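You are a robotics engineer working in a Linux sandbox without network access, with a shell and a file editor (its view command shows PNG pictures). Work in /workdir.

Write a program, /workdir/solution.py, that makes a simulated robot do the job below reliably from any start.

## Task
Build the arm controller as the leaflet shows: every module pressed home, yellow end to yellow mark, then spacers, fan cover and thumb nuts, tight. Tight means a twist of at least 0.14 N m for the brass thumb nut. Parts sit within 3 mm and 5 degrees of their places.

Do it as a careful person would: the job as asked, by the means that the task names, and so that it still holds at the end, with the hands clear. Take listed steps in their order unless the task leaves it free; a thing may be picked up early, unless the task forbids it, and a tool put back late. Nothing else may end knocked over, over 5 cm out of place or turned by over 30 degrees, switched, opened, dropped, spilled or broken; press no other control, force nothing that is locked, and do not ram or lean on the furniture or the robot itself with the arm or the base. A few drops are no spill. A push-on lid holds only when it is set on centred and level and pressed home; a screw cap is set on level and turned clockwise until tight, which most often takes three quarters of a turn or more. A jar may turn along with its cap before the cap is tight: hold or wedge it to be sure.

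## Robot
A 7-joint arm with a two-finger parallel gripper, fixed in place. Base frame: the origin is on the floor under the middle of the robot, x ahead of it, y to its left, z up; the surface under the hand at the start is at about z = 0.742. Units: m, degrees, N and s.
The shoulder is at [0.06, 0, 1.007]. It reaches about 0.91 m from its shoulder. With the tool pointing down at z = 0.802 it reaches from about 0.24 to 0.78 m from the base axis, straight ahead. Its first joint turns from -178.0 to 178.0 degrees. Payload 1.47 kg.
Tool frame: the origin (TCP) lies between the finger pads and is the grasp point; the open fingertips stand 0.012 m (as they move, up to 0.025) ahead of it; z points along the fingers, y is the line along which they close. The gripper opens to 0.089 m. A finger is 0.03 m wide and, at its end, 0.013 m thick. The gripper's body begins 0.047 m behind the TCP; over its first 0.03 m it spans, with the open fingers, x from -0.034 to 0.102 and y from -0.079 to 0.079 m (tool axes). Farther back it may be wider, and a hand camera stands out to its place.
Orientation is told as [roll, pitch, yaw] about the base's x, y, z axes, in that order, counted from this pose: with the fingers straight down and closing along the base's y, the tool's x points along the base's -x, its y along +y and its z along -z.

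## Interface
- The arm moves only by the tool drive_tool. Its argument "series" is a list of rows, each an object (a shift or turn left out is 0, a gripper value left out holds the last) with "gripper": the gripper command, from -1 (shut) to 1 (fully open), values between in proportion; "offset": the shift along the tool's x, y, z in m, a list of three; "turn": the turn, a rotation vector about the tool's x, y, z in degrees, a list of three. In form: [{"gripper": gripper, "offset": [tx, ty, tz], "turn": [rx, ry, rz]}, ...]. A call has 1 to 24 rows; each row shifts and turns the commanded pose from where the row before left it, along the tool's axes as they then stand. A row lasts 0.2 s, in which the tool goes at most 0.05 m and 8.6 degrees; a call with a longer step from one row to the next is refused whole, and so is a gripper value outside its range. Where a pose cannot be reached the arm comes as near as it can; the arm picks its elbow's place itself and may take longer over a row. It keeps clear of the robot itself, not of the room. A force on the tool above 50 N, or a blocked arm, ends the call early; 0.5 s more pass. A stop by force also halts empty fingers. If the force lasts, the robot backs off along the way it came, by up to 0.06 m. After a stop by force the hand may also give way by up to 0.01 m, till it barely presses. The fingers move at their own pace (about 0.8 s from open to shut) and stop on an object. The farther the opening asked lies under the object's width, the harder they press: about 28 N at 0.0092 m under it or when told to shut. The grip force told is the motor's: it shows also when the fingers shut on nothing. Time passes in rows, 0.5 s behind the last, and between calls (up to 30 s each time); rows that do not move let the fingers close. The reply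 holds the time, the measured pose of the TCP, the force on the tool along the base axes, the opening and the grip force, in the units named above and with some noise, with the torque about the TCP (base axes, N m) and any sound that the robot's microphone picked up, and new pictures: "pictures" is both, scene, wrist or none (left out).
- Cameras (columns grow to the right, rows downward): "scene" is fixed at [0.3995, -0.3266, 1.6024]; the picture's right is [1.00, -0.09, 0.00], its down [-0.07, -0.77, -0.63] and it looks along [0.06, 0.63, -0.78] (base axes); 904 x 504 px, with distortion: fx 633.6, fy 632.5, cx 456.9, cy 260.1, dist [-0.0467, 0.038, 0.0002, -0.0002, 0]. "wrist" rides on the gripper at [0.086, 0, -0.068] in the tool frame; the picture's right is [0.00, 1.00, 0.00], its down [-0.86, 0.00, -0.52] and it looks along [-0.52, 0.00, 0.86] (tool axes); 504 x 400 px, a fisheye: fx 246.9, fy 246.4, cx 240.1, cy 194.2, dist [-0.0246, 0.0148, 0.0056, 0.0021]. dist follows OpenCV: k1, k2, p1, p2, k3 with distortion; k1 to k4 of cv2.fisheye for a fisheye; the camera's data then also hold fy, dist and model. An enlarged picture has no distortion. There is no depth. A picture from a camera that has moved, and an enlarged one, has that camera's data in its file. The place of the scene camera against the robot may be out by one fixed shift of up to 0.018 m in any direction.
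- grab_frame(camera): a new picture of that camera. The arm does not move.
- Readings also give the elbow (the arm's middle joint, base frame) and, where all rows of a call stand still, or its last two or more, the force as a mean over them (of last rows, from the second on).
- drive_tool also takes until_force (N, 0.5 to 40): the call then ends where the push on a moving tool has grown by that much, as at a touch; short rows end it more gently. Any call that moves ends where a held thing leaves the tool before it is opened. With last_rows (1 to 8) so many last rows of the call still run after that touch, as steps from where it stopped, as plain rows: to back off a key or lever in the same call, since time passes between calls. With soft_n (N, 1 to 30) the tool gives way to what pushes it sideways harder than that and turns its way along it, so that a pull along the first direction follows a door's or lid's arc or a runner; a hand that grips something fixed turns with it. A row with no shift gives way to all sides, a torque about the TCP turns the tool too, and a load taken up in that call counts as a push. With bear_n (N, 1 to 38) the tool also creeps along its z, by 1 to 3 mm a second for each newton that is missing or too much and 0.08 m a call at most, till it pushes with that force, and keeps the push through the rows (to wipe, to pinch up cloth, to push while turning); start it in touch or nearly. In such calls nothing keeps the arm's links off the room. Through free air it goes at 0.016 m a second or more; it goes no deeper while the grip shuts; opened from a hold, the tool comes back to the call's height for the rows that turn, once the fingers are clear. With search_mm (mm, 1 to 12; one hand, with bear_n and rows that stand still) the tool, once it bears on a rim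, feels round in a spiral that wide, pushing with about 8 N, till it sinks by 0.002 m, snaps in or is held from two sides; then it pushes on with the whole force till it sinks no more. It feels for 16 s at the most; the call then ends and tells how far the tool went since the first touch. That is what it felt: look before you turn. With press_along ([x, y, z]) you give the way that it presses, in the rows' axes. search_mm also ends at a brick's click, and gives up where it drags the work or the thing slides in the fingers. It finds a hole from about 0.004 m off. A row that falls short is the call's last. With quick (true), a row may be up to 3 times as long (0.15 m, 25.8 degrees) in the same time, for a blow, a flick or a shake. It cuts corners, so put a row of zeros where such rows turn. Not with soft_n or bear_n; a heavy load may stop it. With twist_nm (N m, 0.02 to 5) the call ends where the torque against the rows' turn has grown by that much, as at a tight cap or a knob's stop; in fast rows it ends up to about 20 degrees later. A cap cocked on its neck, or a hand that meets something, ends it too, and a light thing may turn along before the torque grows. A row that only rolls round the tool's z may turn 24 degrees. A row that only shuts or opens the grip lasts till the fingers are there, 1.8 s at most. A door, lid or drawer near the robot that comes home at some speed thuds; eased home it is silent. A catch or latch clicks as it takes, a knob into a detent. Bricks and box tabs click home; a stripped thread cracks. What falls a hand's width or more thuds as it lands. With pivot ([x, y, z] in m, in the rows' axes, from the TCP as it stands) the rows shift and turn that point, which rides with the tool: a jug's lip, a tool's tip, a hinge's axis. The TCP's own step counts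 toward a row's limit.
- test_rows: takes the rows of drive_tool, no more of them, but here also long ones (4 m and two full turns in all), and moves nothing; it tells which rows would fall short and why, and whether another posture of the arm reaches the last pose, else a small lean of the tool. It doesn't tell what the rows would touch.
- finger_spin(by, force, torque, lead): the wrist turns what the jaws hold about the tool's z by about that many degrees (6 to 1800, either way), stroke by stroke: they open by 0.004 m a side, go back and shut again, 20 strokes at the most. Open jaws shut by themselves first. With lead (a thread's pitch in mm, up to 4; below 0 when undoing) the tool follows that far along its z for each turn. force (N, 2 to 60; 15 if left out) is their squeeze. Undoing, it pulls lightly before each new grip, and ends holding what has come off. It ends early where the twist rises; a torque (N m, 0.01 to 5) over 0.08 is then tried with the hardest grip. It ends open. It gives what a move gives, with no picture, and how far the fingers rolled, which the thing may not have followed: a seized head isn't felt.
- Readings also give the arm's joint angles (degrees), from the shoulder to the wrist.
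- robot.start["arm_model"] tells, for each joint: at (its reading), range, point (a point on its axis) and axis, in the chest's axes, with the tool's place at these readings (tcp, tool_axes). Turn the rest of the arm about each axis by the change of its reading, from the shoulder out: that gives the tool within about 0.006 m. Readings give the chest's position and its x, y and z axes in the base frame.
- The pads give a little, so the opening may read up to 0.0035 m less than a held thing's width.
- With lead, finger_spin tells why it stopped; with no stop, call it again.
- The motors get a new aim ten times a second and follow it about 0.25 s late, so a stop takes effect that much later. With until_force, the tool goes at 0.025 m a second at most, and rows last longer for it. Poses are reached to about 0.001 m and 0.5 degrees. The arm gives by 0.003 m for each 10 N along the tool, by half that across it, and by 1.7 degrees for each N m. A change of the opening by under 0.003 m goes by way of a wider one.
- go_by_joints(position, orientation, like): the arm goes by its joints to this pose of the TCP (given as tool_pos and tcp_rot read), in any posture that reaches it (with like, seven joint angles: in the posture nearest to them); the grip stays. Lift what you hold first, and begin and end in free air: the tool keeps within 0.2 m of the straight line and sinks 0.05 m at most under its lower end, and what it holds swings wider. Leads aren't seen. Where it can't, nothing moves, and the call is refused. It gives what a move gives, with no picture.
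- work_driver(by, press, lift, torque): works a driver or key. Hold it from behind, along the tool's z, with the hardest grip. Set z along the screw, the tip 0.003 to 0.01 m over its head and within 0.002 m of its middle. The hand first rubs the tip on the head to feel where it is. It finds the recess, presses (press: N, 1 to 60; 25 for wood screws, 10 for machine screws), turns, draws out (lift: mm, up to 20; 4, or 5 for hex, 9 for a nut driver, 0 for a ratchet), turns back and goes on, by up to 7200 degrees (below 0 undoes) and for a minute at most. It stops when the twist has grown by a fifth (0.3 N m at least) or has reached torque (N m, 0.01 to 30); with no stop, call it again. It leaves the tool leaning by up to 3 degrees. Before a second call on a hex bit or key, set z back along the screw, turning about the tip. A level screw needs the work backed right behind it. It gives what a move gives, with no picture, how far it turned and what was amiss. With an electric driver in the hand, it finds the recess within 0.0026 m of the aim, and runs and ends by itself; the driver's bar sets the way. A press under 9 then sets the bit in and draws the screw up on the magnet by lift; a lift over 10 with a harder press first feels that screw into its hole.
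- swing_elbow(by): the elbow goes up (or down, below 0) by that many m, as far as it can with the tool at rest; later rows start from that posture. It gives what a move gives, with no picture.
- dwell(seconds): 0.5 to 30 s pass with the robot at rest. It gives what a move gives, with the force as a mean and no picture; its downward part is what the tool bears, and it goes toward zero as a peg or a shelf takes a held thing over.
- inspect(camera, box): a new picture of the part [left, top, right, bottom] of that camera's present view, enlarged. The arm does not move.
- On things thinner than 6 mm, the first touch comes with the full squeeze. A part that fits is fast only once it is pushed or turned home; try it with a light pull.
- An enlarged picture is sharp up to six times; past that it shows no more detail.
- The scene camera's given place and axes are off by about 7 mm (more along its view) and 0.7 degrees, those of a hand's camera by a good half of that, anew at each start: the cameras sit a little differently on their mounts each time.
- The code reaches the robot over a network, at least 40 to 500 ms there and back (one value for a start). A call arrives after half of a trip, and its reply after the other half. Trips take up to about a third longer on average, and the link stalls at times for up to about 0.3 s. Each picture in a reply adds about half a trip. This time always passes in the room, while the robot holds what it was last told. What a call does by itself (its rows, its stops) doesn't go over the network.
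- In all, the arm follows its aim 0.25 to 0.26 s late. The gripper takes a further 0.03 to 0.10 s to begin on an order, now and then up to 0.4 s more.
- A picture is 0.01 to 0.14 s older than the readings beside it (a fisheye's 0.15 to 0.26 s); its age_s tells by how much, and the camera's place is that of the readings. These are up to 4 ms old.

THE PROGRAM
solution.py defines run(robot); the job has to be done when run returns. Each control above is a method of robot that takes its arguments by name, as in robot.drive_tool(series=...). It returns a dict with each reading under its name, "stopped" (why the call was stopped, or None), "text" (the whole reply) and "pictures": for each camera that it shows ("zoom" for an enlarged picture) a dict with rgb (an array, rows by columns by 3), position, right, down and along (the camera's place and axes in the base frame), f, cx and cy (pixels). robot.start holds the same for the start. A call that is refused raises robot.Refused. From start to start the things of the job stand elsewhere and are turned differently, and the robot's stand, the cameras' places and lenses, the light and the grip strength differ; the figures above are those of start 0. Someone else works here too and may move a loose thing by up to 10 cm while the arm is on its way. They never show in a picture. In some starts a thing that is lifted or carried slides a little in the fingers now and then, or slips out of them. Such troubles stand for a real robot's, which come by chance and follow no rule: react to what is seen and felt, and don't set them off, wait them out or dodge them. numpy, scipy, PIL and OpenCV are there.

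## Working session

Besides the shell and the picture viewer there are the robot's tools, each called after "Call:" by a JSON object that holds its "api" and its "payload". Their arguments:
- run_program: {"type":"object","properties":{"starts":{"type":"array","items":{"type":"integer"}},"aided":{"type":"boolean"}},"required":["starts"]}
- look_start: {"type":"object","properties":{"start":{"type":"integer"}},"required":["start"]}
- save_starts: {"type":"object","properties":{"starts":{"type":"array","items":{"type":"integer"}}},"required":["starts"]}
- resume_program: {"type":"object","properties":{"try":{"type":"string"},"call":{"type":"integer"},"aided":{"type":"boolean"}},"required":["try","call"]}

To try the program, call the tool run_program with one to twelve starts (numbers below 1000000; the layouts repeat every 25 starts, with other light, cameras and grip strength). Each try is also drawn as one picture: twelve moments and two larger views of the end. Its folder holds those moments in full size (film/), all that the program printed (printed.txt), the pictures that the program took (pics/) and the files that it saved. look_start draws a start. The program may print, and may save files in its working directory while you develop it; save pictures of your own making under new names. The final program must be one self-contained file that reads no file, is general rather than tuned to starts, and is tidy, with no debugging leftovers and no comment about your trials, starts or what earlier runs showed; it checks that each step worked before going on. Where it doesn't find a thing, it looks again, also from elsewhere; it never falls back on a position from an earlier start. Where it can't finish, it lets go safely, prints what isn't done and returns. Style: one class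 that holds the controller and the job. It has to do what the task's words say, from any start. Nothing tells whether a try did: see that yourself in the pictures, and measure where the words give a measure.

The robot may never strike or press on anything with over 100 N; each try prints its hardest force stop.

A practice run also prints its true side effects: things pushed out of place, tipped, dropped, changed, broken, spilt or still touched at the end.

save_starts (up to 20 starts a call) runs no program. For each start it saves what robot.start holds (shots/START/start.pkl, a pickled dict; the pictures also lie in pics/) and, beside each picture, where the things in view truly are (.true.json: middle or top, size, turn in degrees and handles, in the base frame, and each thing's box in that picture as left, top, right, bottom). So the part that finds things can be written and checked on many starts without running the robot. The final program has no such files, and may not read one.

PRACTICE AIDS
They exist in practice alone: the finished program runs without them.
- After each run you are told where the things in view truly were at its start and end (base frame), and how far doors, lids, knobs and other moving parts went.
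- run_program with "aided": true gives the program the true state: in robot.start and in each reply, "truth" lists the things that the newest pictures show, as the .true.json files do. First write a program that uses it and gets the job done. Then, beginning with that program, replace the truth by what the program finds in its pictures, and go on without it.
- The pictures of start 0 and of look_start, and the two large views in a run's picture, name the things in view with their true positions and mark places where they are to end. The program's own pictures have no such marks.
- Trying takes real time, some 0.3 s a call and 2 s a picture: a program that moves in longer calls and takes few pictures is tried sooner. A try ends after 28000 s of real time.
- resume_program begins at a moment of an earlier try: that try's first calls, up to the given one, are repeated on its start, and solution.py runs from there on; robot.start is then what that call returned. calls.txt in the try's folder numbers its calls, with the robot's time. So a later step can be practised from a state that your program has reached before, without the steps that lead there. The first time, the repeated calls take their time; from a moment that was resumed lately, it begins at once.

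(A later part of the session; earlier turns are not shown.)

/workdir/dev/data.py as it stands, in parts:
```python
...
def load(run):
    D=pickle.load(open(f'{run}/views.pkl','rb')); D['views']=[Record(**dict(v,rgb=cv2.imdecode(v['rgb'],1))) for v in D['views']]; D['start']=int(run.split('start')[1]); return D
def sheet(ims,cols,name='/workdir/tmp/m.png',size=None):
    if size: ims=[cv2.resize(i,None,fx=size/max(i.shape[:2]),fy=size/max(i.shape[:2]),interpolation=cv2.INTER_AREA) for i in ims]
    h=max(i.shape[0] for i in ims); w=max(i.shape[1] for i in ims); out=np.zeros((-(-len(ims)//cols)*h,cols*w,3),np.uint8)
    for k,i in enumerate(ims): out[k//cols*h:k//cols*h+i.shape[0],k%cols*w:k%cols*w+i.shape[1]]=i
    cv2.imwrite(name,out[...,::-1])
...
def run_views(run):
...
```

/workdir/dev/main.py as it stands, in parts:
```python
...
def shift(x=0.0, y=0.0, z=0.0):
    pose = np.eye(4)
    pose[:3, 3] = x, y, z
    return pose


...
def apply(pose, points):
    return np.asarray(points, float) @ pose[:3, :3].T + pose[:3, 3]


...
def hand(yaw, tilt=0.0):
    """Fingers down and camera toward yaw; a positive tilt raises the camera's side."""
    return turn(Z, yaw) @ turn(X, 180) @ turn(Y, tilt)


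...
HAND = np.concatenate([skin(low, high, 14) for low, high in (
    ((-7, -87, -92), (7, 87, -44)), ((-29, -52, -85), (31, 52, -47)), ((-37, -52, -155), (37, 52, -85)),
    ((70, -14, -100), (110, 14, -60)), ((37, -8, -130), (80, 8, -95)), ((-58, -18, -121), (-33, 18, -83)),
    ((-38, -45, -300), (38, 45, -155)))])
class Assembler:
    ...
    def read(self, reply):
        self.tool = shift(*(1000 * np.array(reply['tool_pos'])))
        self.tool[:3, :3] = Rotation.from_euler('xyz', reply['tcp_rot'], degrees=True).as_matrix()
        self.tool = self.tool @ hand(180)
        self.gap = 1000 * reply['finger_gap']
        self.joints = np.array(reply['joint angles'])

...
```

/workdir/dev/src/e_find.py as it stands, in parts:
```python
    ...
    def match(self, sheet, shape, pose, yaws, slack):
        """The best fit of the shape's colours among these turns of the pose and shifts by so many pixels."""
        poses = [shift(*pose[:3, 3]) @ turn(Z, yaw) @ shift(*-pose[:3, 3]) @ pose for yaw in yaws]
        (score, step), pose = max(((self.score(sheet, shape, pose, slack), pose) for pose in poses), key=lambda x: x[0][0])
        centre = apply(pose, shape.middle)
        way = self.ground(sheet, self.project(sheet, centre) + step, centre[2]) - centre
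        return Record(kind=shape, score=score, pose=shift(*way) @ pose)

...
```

```bash
cd /workdir; cat tmp/g1.py; grep -h "studied" runs/01[5-8]*/trace.txt | grep "t0.00" | awk '{for(i=1;i<=NF;i++) if($i ~ /^q0/ && substr($i,2)+0>0.75) print}' | head -20; echo; grep -c "studied" runs/01[5-8]*/trace.txt; grep -n "studied" runs/01[5-8]*/trace.txt | grep "t0.00" | grep "q0.[89]" | cut -c1-150
```

```text
import os; os.environ['OMP_NUM_THREADS']=os.environ['OPENBLAS_NUM_THREADS']='1'
import sys; sys.path.insert(0,'/workdir/dev')
from data import *
import data,time
data.run_views=lambda run:dict(pickle.load(open(f'/workdir/runs/{run}/views.pkl','rb')),start=int(run.split('start')[1]))
CASES=[('017_start105',90,RED,(-25,139)),('017_start104',275,PURPLE,(-22,101)),('017_start112',714,PLUG,(284,258)),('017_start105',740,PLUG,(-14,-23)),('017_start101',1075,PLUG,(290,250))]
def case(run,call,K,uv):
    D,a=restore(run,call); P=apply(a.board,(*uv,0)); part=min([p for p in a.parts if p.kind is K],key=lambda p:norm(p.spot-P)); return a,part
if __name__=='__main__':
  for c in CASES:
    a,part=case(*c); print(c[0],apply(inv(a.board),part.spot),'base',part.spot,'up',part.pose[2,2],'mat',a.mat.ravel(),'bearing',heading(part.spot-a.shoulder)-heading(a.board[:,0]))
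    print('  near',[(p.kind.name,apply(inv(a.board),p.spot)[:2].round().tolist(),round(p.trust,2)) for p in a.parts if norm(p.spot-part.spot)<80 and p is not part])
    t=time.time(); r=a.plan_moving(part); print('  ',r and (r.stance,r.room),time.time()-t)
# studied green plu@[29.0, 13.0] y-19 up-0.00 t0.00 q0.87 z10.8 ['gree']
# studied spacer@[88.0, 58.0] y46 t0.00 q0.97 z10.8 ['spac']
# studied spacer@[-88.0, 58.0] y88 t0.00 q0.91 z10.2 ['spac']
# studied spacer@[-88.0, 59.0] y89 t0.00 q0.85 z10.3 ['spac']
# studied spacer@[-88.0, 59.0] y50 t0.00 q0.85 z10.7 ['spac']
# studied black rad@[1.0, -3.0] y1 up0.86 t0.00 q0.98 z14.3 ['blac', 'blue', 'spac']
# studied green plu@[31.0, -49.0] y-9 up-0.18 t0.00 q0.88 z16.4 ['gree']
# studied spacer@[-88.0, 58.0] y43 t0.00 q0.89 z10.5 ['spac']
# studied spacer@[88.0, 58.0] y44 t0.00 q0.95 z10.9 ['spac']
# studied spacer@[88.0, 58.0] y46 t0.00 q0.95 z10.6 ['spac']
# studied red drive@[194.0, 55.0] y42 up-0.20 t0.00 q0.95 z-1.6 ['red ', 'teal', 'blac', 'blue']
# studied black rad@[190.0, 62.0] y-78 up-0.25 t0.00 q0.78 z-15.7 ['teal', 'blac', 'blue', 'oran']

runs/015_start26/trace.txt:12
runs/015_start27/trace.txt:7
runs/015_start30/trace.txt:3
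runs/015_start36/trace.txt:6
runs/015_start50/trace.txt:3
runs/015_start53/trace.txt:5
runs/016_start100/trace.txt:0
runs/016_start101/trace.txt:0
runs/016_start102/trace.txt:0
runs/016_start104/trace.txt:0
runs/016_start105/trace.txt:0
runs/016_start107/trace.txt:0
runs/016_start109/trace.txt:0
runs/016_start112/trace.txt:0
runs/017_start100/trace.txt:39
runs/017_start101/trace.txt:41
runs/017_start102/trace.txt:27
runs/017_start104/trace.txt:38
runs/017_start105/trace.txt:29
runs/017_start107/trace.txt:31
runs/017_start109/trace.txt:37
runs/017_start112/trace.txt:33
runs/018_start125/trace.txt:28
runs/018_start126/trace.txt:27
runs/018_start127/trace.txt:72
runs/018_start129/trace.txt:38
runs/018_start130/trace.txt:39
runs/018_start132/trace.txt:32
runs/018_start134/trace.txt:53
runs/018_start137/trace.txt:41
runs/017_start101/trace.txt:1383:# studied green plu@[29.0, 13.0] y-19 up-0.00 t0.00 q0.87 z10.8 ['gree']
runs/017_start101/trace.txt:1627:# studied spacer@[88.0, 58.0] y46 t0.00 q0.97 z10.8 ['spac']
runs/017_start102/trace.txt:1146:# studied spacer@[-88.0, 58.0] y88 t0.00 q0.91 z10.2 ['spac']
runs/017_start102/trace.txt:1199:# studied spacer@[-88.0, 59.0] y89 t0.00 q0.85 z10.3 ['spac']
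runs/017_start104/trace.txt:1468:# studied spacer@[-88.0, 59.0] y50 t0.00 q0.85 z10.7 ['spac']
runs/017_start107/trace.txt:587:# studied black rad@[1.0, -3.0] y1 up0.86 t0.00 q0.98 z14.3 ['blac', 'blue', 'spac']
runs/017_start109/trace.txt:1011:# studied green plu@[31.0, -49.0] y-9 up-0.18 t0.00 q0.88 z16.4 ['gree']
runs/017_start109/trace.txt:1357:# studied spacer@[-88.0, 58.0] y43 t0.00 q0.89 z10.5 ['spac']
runs/017_start112/trace.txt:1222:# studied spacer@[88.0, 58.0] y44 t0.00 q0.95 z10.9 ['spac']
runs/017_start112/trace.txt:1273:# studied spacer@[88.0, 58.0] y46 t0.00 q0.95 z10.6 ['spac']
runs/018_start127/trace.txt:1070:# studied red drive@[194.0, 55.0] y42 up-0.20 t0.00 q0.95 z-1.6 ['red ', 'teal', 'blac', 'blue']
```

```bash
cd /workdir; sed -n 1060,1072p runs/018_start127/trace.txt | cut -c1-200; python - <<'E'
import sys; sys.path.insert(0,'/workdir/dev')
from data import *
L=pickle.load(open('/workdir/runs/018_start127/log.pkl','rb')); B=pickle.load(open('/workdir/runs/018_start127/views.pkl','rb'))['board']
import re
n=int(re.match(r'(\d+)',open('/workdir/runs/018_start127/trace.txt').read().split('\n')[1068])[1])
for t in L[n-1].get('truth') or []:
    p=apply(inv(B),np.array(t['centre'])*1e3)
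    if norm(p[:2]-[194,55])<50: print(t['name'],p,t.get('tilt'))
D=run_views('018_start127'); vs=[v for v in D['views'] if n-9<=v.call<=n]
sheet([v.rgb for v in vs],4,size=400); print(len(vs))
E
```

```text
831 go_by_joints  t2053.8 [416.7, -222.4, 867.6] [-0.1, 9.8, 147.9] gap 24.2 ['stops so far: 2, the hardest at 68 N'] cpu3.4
832 dwell  t2055.0 [417.1, -222.7, 868.2] [-0.2, 10.0, 147.9] gap 24.2 ['stops so far: 2, the hardest at 68 N']
833 inspect box=[152, 24, 329, 201]
# seen ['thumb nut@[155.0, 88.0] y81 m0.87 t1.37', 'orange re@[169.0, 8.0] y119 m0.65 t0.87', 'spacer@[164.0, 35.0] y90 m0.44 t0.94']
834 go_by_joints  t2059.2 [383.9, -295.5, 802.3] [-0.3, 34.8, -157.1] gap 24.2 ['stops so far: 2, the hardest at 68 N']
835 dwell  t2060.3 [384.0, -295.4, 802.4] [-0.3, 34.7, -157.1] gap 24.2 ['stops so far: 2, the hardest at 68 N']
836 inspect box=[162, 35, 317, 189]
837 go_by_joints  t2063.9 [398.5, -211.7, 818.1] [0.1, 24.9, 148.3] gap 24.2 ['stops so far: 2, the hardest at 68 N']
838 dwell  t2065.1 [398.8, -211.5, 818.3] [0.1, 24.8, 148.4] gap 24.2 ['stops so far: 2, the hardest at 68 N']
839 inspect box=[162, 35, 317, 190]
# studied red drive@[194.0, 55.0] y42 up-0.20 t0.00 q0.95 z-1.6 ['red ', 'teal', 'blac', 'blue']
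840 go_by_joints  t2075.4 [395.2, -192.6, 875.8] [0.0, 10.3, 150.3] gap 24.2 ['stops so far: 2, the hardest at 68 N'] cpu8.6
841 dwell  t2076.5 [395.1, -192.5, 875.3] [0.0, 10.2, 150.3] gap 24.2 ['stops so far: 2, the hardest at 68 N']
purple driver module [193.86  55.42  -5.57] 102
red driver module [156.92  33.33  -2.57] 99
4
```

```bash
cd /workdir; grep -h -A1 "refused" runs/01[1-8]*/trace.txt | cut -c1-260 | grep -v "^--" | head -30; grep -c "refused" runs/01[1-8]*/trace.txt | grep -v ":0"; grep -h "out of reach\|keeps clear\|itself" runs/01[1-8]*/trace.txt | grep -v refused | cut -c1-250 | head -10
```

```text
# refused go_by_joints it found no way there; nothing moved
# !!!!! go_by_joints was refused: it found no way there; nothing moved
# ===== 5 black radio module
# RESULT 5 black radio module hover False ['the black radio module has slipped', 'go_by_joints was refused: it found no wa', "LookupError('search cut short')"]
492 drive series=2 t1179.6 [316.8, 240.2, 943.6] [-0.2, 10.3, -137.2] gap 0.3
# refused go_by_joints it found no way there; nothing moved
# !!!!! go_by_joints was refused: it found no way there; nothing moved
776 drive series=3 until_force=20 t1539.5 [64.8, 240.7, 842.1] [-0.2, -15.9, -90.8] gap 0.4
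# RESULT 10 green plug board False ['a move ended early: injected: the held t', 'there is no way to grasp the green plug', 'there is no way to grasp the green plug', 'go_by_joints was refused: it found no wa', 'there is no way to grasp the green plug']
788 drive series=1 until_force=20 t1586.6 [293.1, 221.8, 841.6] [0.1, 24.9, 180.0] gap 0.4 cpu29.2
# refused go_by_joints it found no way there; nothing moved
332 drive series=24 t706.2 [108.2, 219.9, 789.7] [23.9, -10.6, -122.9] gap 17.8
# refused go_by_joints it found no way there; nothing moved
792 drive series=24 t1806.1 [525.9, -49.2, 803.7] [20.6, 5.1, 149.3] gap 0.0
# refused go_by_joints it found no way there; nothing moved
118 drive series=24 t246.1 [184.9, -225.5, 868.2] [0.0, 9.8, 174.2] gap 22.9
# refused go_by_joints it found no way there; nothing moved
145 drive series=10 t296.6 [181.9, -213.6, 867.8] [-0.1, 10.0, 175.5] gap 22.9 cpu2.0
# refused go_by_joints it found no way there; nothing moved
770 drive series=24 t1877.0 [377.7, -16.0, 902.4] [24.0, -18.3, 146.7] gap 0.4
# refused go_by_joints it found no way there; nothing moved
782 drive series=24 t1900.4 [380.3, -81.4, 849.6] [20.2, 2.1, 145.9] gap 0.4
# refused go_by_joints it found no way there; nothing moved
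1690 drive series=10 t4235.9 [180.1, -205.9, 868.4] [0.0, 10.1, 176.6] gap 22.1 ['stops so far: 3, the hardest at 68 N']
# refused go_by_joints it found no way there; nothing moved
12 drive series=16 t25.6 [427.0, 274.1, 937.2] [0.1, -0.1, -135.0] gap 88.8
# refused go_by_joints it found no way there; nothing moved
1237 drive series=20 t3267.2 [29.3, 275.4, 798.0] [18.4, 21.8, -129.1] gap 22.0 ['out of reach, approached as far as the arm can: row 15 (row 15: the arm would meet the rob']
# refused go_by_joints it found no way there; nothing moved
1505 drive series=20 t3887.6 [28.1, 275.6, 798.4] [18.4, 21.9, -128.7] gap 20.9 ['out of reach, approached as far as the arm can: row 15 (row 15: the arm would meet the rob']
runs/017_start102/trace.txt:3
runs/017_start105/trace.txt:3
runs/018_start125/trace.txt:2
runs/018_start127/trace.txt:5
runs/018_start129/trace.txt:1
runs/018_start130/trace.txt:4
runs/018_start134/trace.txt:5
# !!!!! recover the seat of the blue processor is out of reach
# !!!!! recover the seat of the blue processor is out of reach
# !!!!! recover the seat of the blue processor is out of reach
213 drive series=3 t450.6 [70.0, 326.4, 896.4] [-0.4, 44.9, -162.8] gap 0.0 ['out of reach, approached as far as the arm can: row 2 (row 2: the arm would meet the robot']
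333 drive series=14 t710.4 [74.9, 273.9, 803.4] [20.2, 34.9, -144.0] gap 17.8 ['out of reach, approached as far as the arm can: row 11 (row 11: the arm would meet the rob']
# !!!!! a move ended early: out of reach
# RESULT 3 red driver None True ['a move ended early: out of reach']
1237 drive series=20 t3267.2 [29.3, 275.4, 798.0] [18.4, 21.8, -129.1] gap 22.0 ['out of reach, approached as far as the arm can: row 15 (row 15: the arm would meet the rob']
# !!!!! a move ended early: out of reach
# RESULT 10 green plug board True ['a move ended early: out of reach', 'a move ended early: injected: the held t']
```

```bash
cd /workdir; cat > tmp/r1.py <<'E'
import sys,re; sys.path.insert(0,'/workdir/dev')
from data import *
from scipy.spatial.transform import Rotation as R
def pose(p,r):
    T=shift(*(1e3*np.array(p))); T[:3,:3]=R.from_euler('xyz',r,degrees=True).as_matrix(); return T@hand(180)
def desc(T):
    P=apply(T,HAND); r=norm(P[:,:2],axis=1); i=r.argmin(); return round(r[i]),P[i].round().tolist(),HAND[i].round().tolist()
ok=[]
for run in sorted(glob.glob('/workdir/runs/01[5-8]*')):
    L=pickle.load(open(run+'/log.pkl','rb')); ls=open(run+'/trace.txt').read().split('\n')
    for i,l in enumerate(ls):
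        if l.startswith('# refused') and '018' in run:
            n=int(ls[i+1].split()[0]); k=n
            while L[k-1]['name']=='drive_tool' and len(L[k-1]['kw']['series'])==24 and L[k]['name']=='drive_tool': k+=1
            e=L[k-1]; print(run[-12:],n,desc(pose(e['tool_pos'],e['tcp_rot'])),'reach' in e['text'],np.round(L[n-2].get('joint angles',L[n-3].get('joint angles'))).tolist(),np.round(e['joint angles']).tolist())
    for e in L:
        if e['name']=='go_by_joints': ok.append(desc(pose(e['tool_pos'],e['tcp_rot'])))
ok.sort(); print(len(ok)); print(*ok[:60:3],sep='\n')
E
python tmp/r1.py | cut -c1-220
```

```text
018_start125 332 (196, [46.0, 191.0, 895.0], [-7.0, 87.0, -92.0]) True [36.0, -15.0, 3.0, 161.0, 52.0, 48.0, -131.0] [111.0, -6.0, 1.0, 159.0, -49.0, 54.0, 121.0]
018_start125 792 (475, [473.0, 39.0, 907.0], [-7.0, 87.0, -92.0]) False [-39.0, 19.0, 7.0, 121.0, 61.0, 49.0, -125.0] [42.0, 20.0, -28.0, 123.0, -55.0, 44.0, 122.0]
018_start127 118 (199, [101.0, -172.0, 1157.0], [-38.0, -45.0, -300.0]) False [8.0, -48.0, 2.0, 171.0, -9.0, 61.0, 122.0] [-12.0, -70.0, -60.0, 166.0, -53.0, 68.0, -20.0]
018_start127 145 (189, [96.0, -162.0, 1157.0], [-38.0, -45.0, -300.0]) False [-46.0, -29.0, -2.0, 143.0, -1.0, 56.0, 1.0] [-47.0, -48.0, -24.0, 172.0, -12.0, 49.0, -52.0]
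018_start127 770 (340, [311.0, 137.0, 968.0], [7.0, 87.0, -44.0]) False [-52.0, -1.0, -8.0, 128.0, 33.0, 81.0, -138.0] [-2.0, -1.0, 42.0, 129.0, -33.0, 81.0, 138.0]
018_start127 782 (315, [314.0, 7.0, 942.0], [-7.0, 87.0, -92.0]) False [-50.0, 1.0, 3.0, 137.0, 40.0, 60.0, -131.0] [-40.0, -23.0, 53.0, 155.0, -27.0, 38.0, 104.0]
018_start127 1690 (181, [93.0, -156.0, 1157.0], [-38.0, -45.0, -300.0]) False [-59.0, -38.0, 1.0, 170.0, 0.0, 38.0, 0.0] [-50.0, -50.0, -21.0, 173.0, -10.0, 50.0, -55.0]
018_start129 12 (447, [373.0, 246.0, 1020.0], [-58.0, -18.0, -83.0]) False [35.0, 5.0, 4.0, 142.0, 151.0, 9.0, -156.0] [30.0, -0.0, 7.0, 122.0, -0.0, 58.0, -8.0]
018_start130 1237 (204, [-30.0, 201.0, 936.0], [-37.0, 52.0, -155.0]) True [88.0, -15.0, 0.0, 161.0, 0.0, 49.0, 0.0] [164.0, -16.0, -53.0, 160.0, -54.0, 53.0, 108.0]
018_start130 1505 (203, [-31.0, 201.0, 936.0], [-37.0, 52.0, -155.0]) True [88.0, -14.0, 0.0, 161.0, 0.0, 49.0, -0.0] [168.0, -17.0, -56.0, 160.0, -55.0, 54.0, 109.0]
018_start130 1634 (160, [59.0, 149.0, 901.0], [-7.0, 87.0, -92.0]) True [70.0, -14.0, 4.0, 158.0, -4.0, 72.0, -3.0] [174.0, -19.0, -64.0, 162.0, -54.0, 71.0, 126.0]
018_start130 1713 (168, [60.0, 157.0, 898.0], [-7.0, 87.0, -92.0]) True [75.0, -17.0, 1.0, 162.0, -4.0, 56.0, -5.0] [116.0, -17.0, -7.0, 168.0, -44.0, 50.0, 113.0]
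018_start134 816 (263, [7.0, 263.0, 909.0], [-7.0, 87.0, -92.0]) False [40.0, -3.0, 4.0, 149.0, 61.0, 55.0, -137.0] [114.0, -3.0, 1.0, 148.0, -60.0, 54.0, 136.0]
018_start134 818 (263, [6.0, 263.0, 888.0], [-7.0, 87.0, -92.0]) True [114.0, -3.0, 1.0, 148.0, -60.0, 54.0, 136.0] [114.0, 1.0, 1.0, 148.0, -63.0, 52.0, 140.0]
018_start134 1084 (260, [9.0, 260.0, 846.0], [-7.0, 87.0, -92.0]) False [107.0, -3.0, 8.0, 149.0, -60.0, 54.0, 137.0] [106.0, 9.0, 8.0, 147.0, -69.0, 51.0, 149.0]
018_start134 1670 (258, [14.0, 258.0, 848.0], [-7.0, 87.0, -92.0]) False [107.0, -4.0, 8.0, 150.0, -59.0, 54.0, 137.0] [105.0, 8.0, 8.0, 148.0, -68.0, 50.0, 148.0]
018_start134 1833 (264, [9.0, 263.0, 846.0], [-7.0, 87.0, -92.0]) False [61.0, -2.0, 18.0, 146.0, 1.0, 61.0, -1.0] [82.0, 11.0, 32.0, 146.0, -72.0, 55.0, 150.0]
7181
(160, [27.0, 158.0, 1154.0], [-38.0, 45.0, -300.0])
(172, [64.0, 160.0, 852.0], [-7.0, 87.0, -92.0])
(174, [135.0, -110.0, 913.0], [7.0, -87.0, -44.0])
(177, [61.0, 166.0, 973.0], [-38.0, -45.0, -300.0])
(178, [58.0, 168.0, 871.0], [-7.0, 87.0, -92.0])
(179, [64.0, 167.0, 853.0], [-7.0, 87.0, -92.0])
(180, [135.0, -119.0, 920.0], [7.0, -87.0, -44.0])
(181, [72.0, 166.0, 883.0], [-29.0, -52.0, -47.0])
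(181, [86.0, 159.0, 997.0], [-38.0, -45.0, -300.0])
(181, [181.0, -18.0, 920.0], [7.0, -87.0, -44.0])
(184, [55.0, 176.0, 1210.0], [-38.0, 45.0, -300.0])
(185, [26.0, 184.0, 1154.0], [-38.0, -45.0, -300.0])
(186, [183.0, 30.0, 912.0], [7.0, 87.0, -44.0])
(189, [143.0, 125.0, 981.0], [-38.0, -45.0, -300.0])
(190, [185.0, 43.0, 819.0], [-7.0, -87.0, -44.0])
(192, [16.0, 191.0, 1155.0], [-38.0, -45.0, -300.0])
(196, [131.0, -146.0, 842.0], [7.0, -87.0, -44.0])
(197, [78.0, 181.0, 1154.0], [-38.0, -45.0, -300.0])
(198, [71.0, 184.0, 1155.0], [-38.0, -45.0, -300.0])
(198, [197.0, 20.0, 1278.0], [-38.0, -6.0, -300.0])
```

```bash
cd /workdir; for r in runs/01[4-6]*; do echo "$r $(grep -c '=====' $r/trace.txt) $(tail -1 $r/trace.txt | cut -c1-40)"; grep "!!!!!" $r/trace.txt | cut -c9-110 | sort | uniq -c; done; grep -h "!!!!!" runs/01[78]*/trace.txt | cut -c9-70 | sed -E 's/(red driver|purple driver|teal power module|black radio module|blue processor|orange relay|green plug|spacer|thumb nut|fan cover)/X/' | sort | uniq -c | sort -rn
```

```text
runs/014_start25 13 # real 417 cpu 19
      1 the fingers met something on their way to the purple driver
      1 the teal power module is not where it was
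runs/014_start28 13 # real 343 cpu 19
runs/014_start31 13 # real 446 cpu 22
      1 the fingers met something on their way to the orange relay
runs/014_start32 13 # real 380 cpu 20
      2 the orange relay does not sit in the fingers as it should
runs/014_start33 13 # real 448 cpu 21
runs/014_start35 13 # real 363 cpu 20
      1 the orange relay is not where it was
runs/015_start26 20 # real 742 cpu 81
      1 the fingers did not close on the green plug as they should
      9 there is no way to grasp the green plug
runs/015_start27 20 # real 2016 cpu 40
runs/015_start30 20 # real 1857 cpu 46
runs/015_start36 20 # real 1688 cpu 46
      1 the spacer has slipped
runs/015_start50 10 # real 974 cpu 59
      1 a move ended early: stopped in row 15: the held thing left the tool; the commanded pose is now the mea
runs/015_start53 20 # real 2047 cpu 40
runs/016_start100 2 # real 138 cpu 15
      1 the red driver has slipped
runs/016_start101 3 # real 165 cpu 16
      1 the purple driver has slipped
runs/016_start102 5 # real 257 cpu 19
runs/016_start104 3 # real 173 cpu 15
      1 the purple driver has slipped
runs/016_start105 2 # real 133 cpu 17
      1 a move ended early: injected: the held thing left the tool
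runs/016_start107 2 # real 140 cpu 17
      1 a move ended early: injected: the held thing left the tool
runs/016_start109 2 # real 135 cpu 14
      1 the red driver has slipped
runs/016_start112 2 # real 143 cpu 15
      1 a move ended early: stopped in row 14: the held thing left the tool; the commanded pose is now the mea
     74 a move ended early: injected: the held thing left the tool
     40 the X has slipped
     33 the X is not where it was
     22 there is no way to grasp the X
     10 the X does not go home
      7 a move ended early: the held thing left the tool; the commande
      6 a move ended early: out of reach
      4 the fingers met something on their way to the teal power modul
      3 the fingers met something on their way to the black radio modu
      3 the fingers met something on their way to the X
      3 a move ended early: stopped in row 3: the force on the tool pa
      2 there is no room to put the X down
      2 the X could not be brought into a pose to fit it f
      2 the X could not be brought into a pose to fit 
      2 go_by_joints was refused: it found no way there; nothing moved
      2 a move ended early: stopped in row 8: the held thing left the 
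      2 a move ended early: stopped in row 6: the held thing left the 
      2 a move ended early: stopped in row 2: the held thing left the 
      1 the fingers did not close on the X as they should
      1 the fingers did not close on the X as they sho
      1 the X does not hold
      1 the X could not be brought into a pose to fit it from
      1 the X could not be brought into a pose to fit
      1 something lies where the X was to go
      1 no free way was found
      1 a move ended early: stopped in row 9: the held thing left the 
      1 a move ended early: stopped in row 20: the held thing left the
      1 a move ended early: stopped in row 1: the held thing left the 
      1 a move ended early: stopped in row 15: the held thing left the
      1 a move ended early: stopped in row 12: the held thing left the
      1 a move ended early: stopped in row 10: the held thing left the
```

```bash
cd /workdir; grep -n -B12 "!!!!! the fingers did not close" runs/01[578]*/trace.txt | grep "g=0.0\|moving\|!!!!\|fit pick\|studied" | cut -c1-230; grep -h "g=0.0" runs/018*/trace.txt | sed -E 's/.*gap ([0-9.]+).*/\1/' | sort -n | uniq -c | awk '{printf "%s:%s ",$2,$1}'
```

```text
runs/015_start26/trace.txt-465-# fit pick green plug q0.73 [-0.04, -0.07, 0.03, -0.0, 0.0, 0.17]
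runs/015_start26/trace.txt-470-325 drive series=1 g=0.0 t477.4 [827.7, 268.4, 769.6] [0.4, 63.8, -114.3] gap 0.0
runs/015_start26/trace.txt:473:# !!!!! the fingers did not close on the green plug as they should
runs/017_start100/trace.txt-73-# fit pick red driver q0.80 [-0.01, -0.32, 0.0, 0.0, 0.0, -0.13]
runs/017_start100/trace.txt-78-57 drive series=1 g=0.0 t89.4 [662.3, 272.1, 779.4] [0.0, 0.0, -0.1] gap 0.1
runs/017_start100/trace.txt:81:# !!!!! the fingers did not close on the red driver as they should
runs/018_start132/trace.txt-547-# fit pick teal power module q0.74 [0.02, -0.14, 0.25, 0.0, 0.0, -0.18]
runs/018_start132/trace.txt-553-391 drive series=1 g=0.0 t882.4 [620.0, 255.5, 770.0] [0.2, 0.1, 127.7] gap 0.0
runs/018_start132/trace.txt:556:# !!!!! the fingers did not close on the teal power module as they should
0.0:36 0.1:12 0.2:8 0.3:1 0.4:1 10.0:1 10.1:1 10.2:7 10.3:9 10.4:10 10.5:7 10.6:3 10.7:3 12.0:1 13.0:1 13.1:2 13.3:1 13.4:2 13.5:2 13.6:5 13.7:2 13.8:5 13.9:5 14.0:5 14.1:7 14.2:3 14.6:2 14.7:1 14.9:2 15.0:2 15.1:5 15.2:4 15.3:6 15.4:5 15.5:10 15.6:9 15.7:3 15.8:2 15.9:2 16.0:1 16.1:3 16.2:1 17.4:1 17.6:1 17.8:1 18.1:1 18.4:1 18.5:1 18.7:1 19.0:3 19.1:1 19.2:2 19.3:1 19.5:1 19.7:1 19.9:1 20.2:1 20.3:4 20.4:9 20.5:6 20.6:5 20.7:5 20.8:4 20.9:4 21.0:2 21.1:8 21.2:3 21.3:6 21.4:3 21.5:3 21.6:1 22.6:1 23.6:1 28.2:1 28.8:3 28.9:3 29.0:4 29.1:1 33.0:1 35.6:1 35.8:3 35.9:1 36.0:4 36.1:4 36.2:2 36.3:1 37.5:1 41.2:1 42.6:1 42.7:2 42.8:1 42.9:2 43.0:3 43.1:2 
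```

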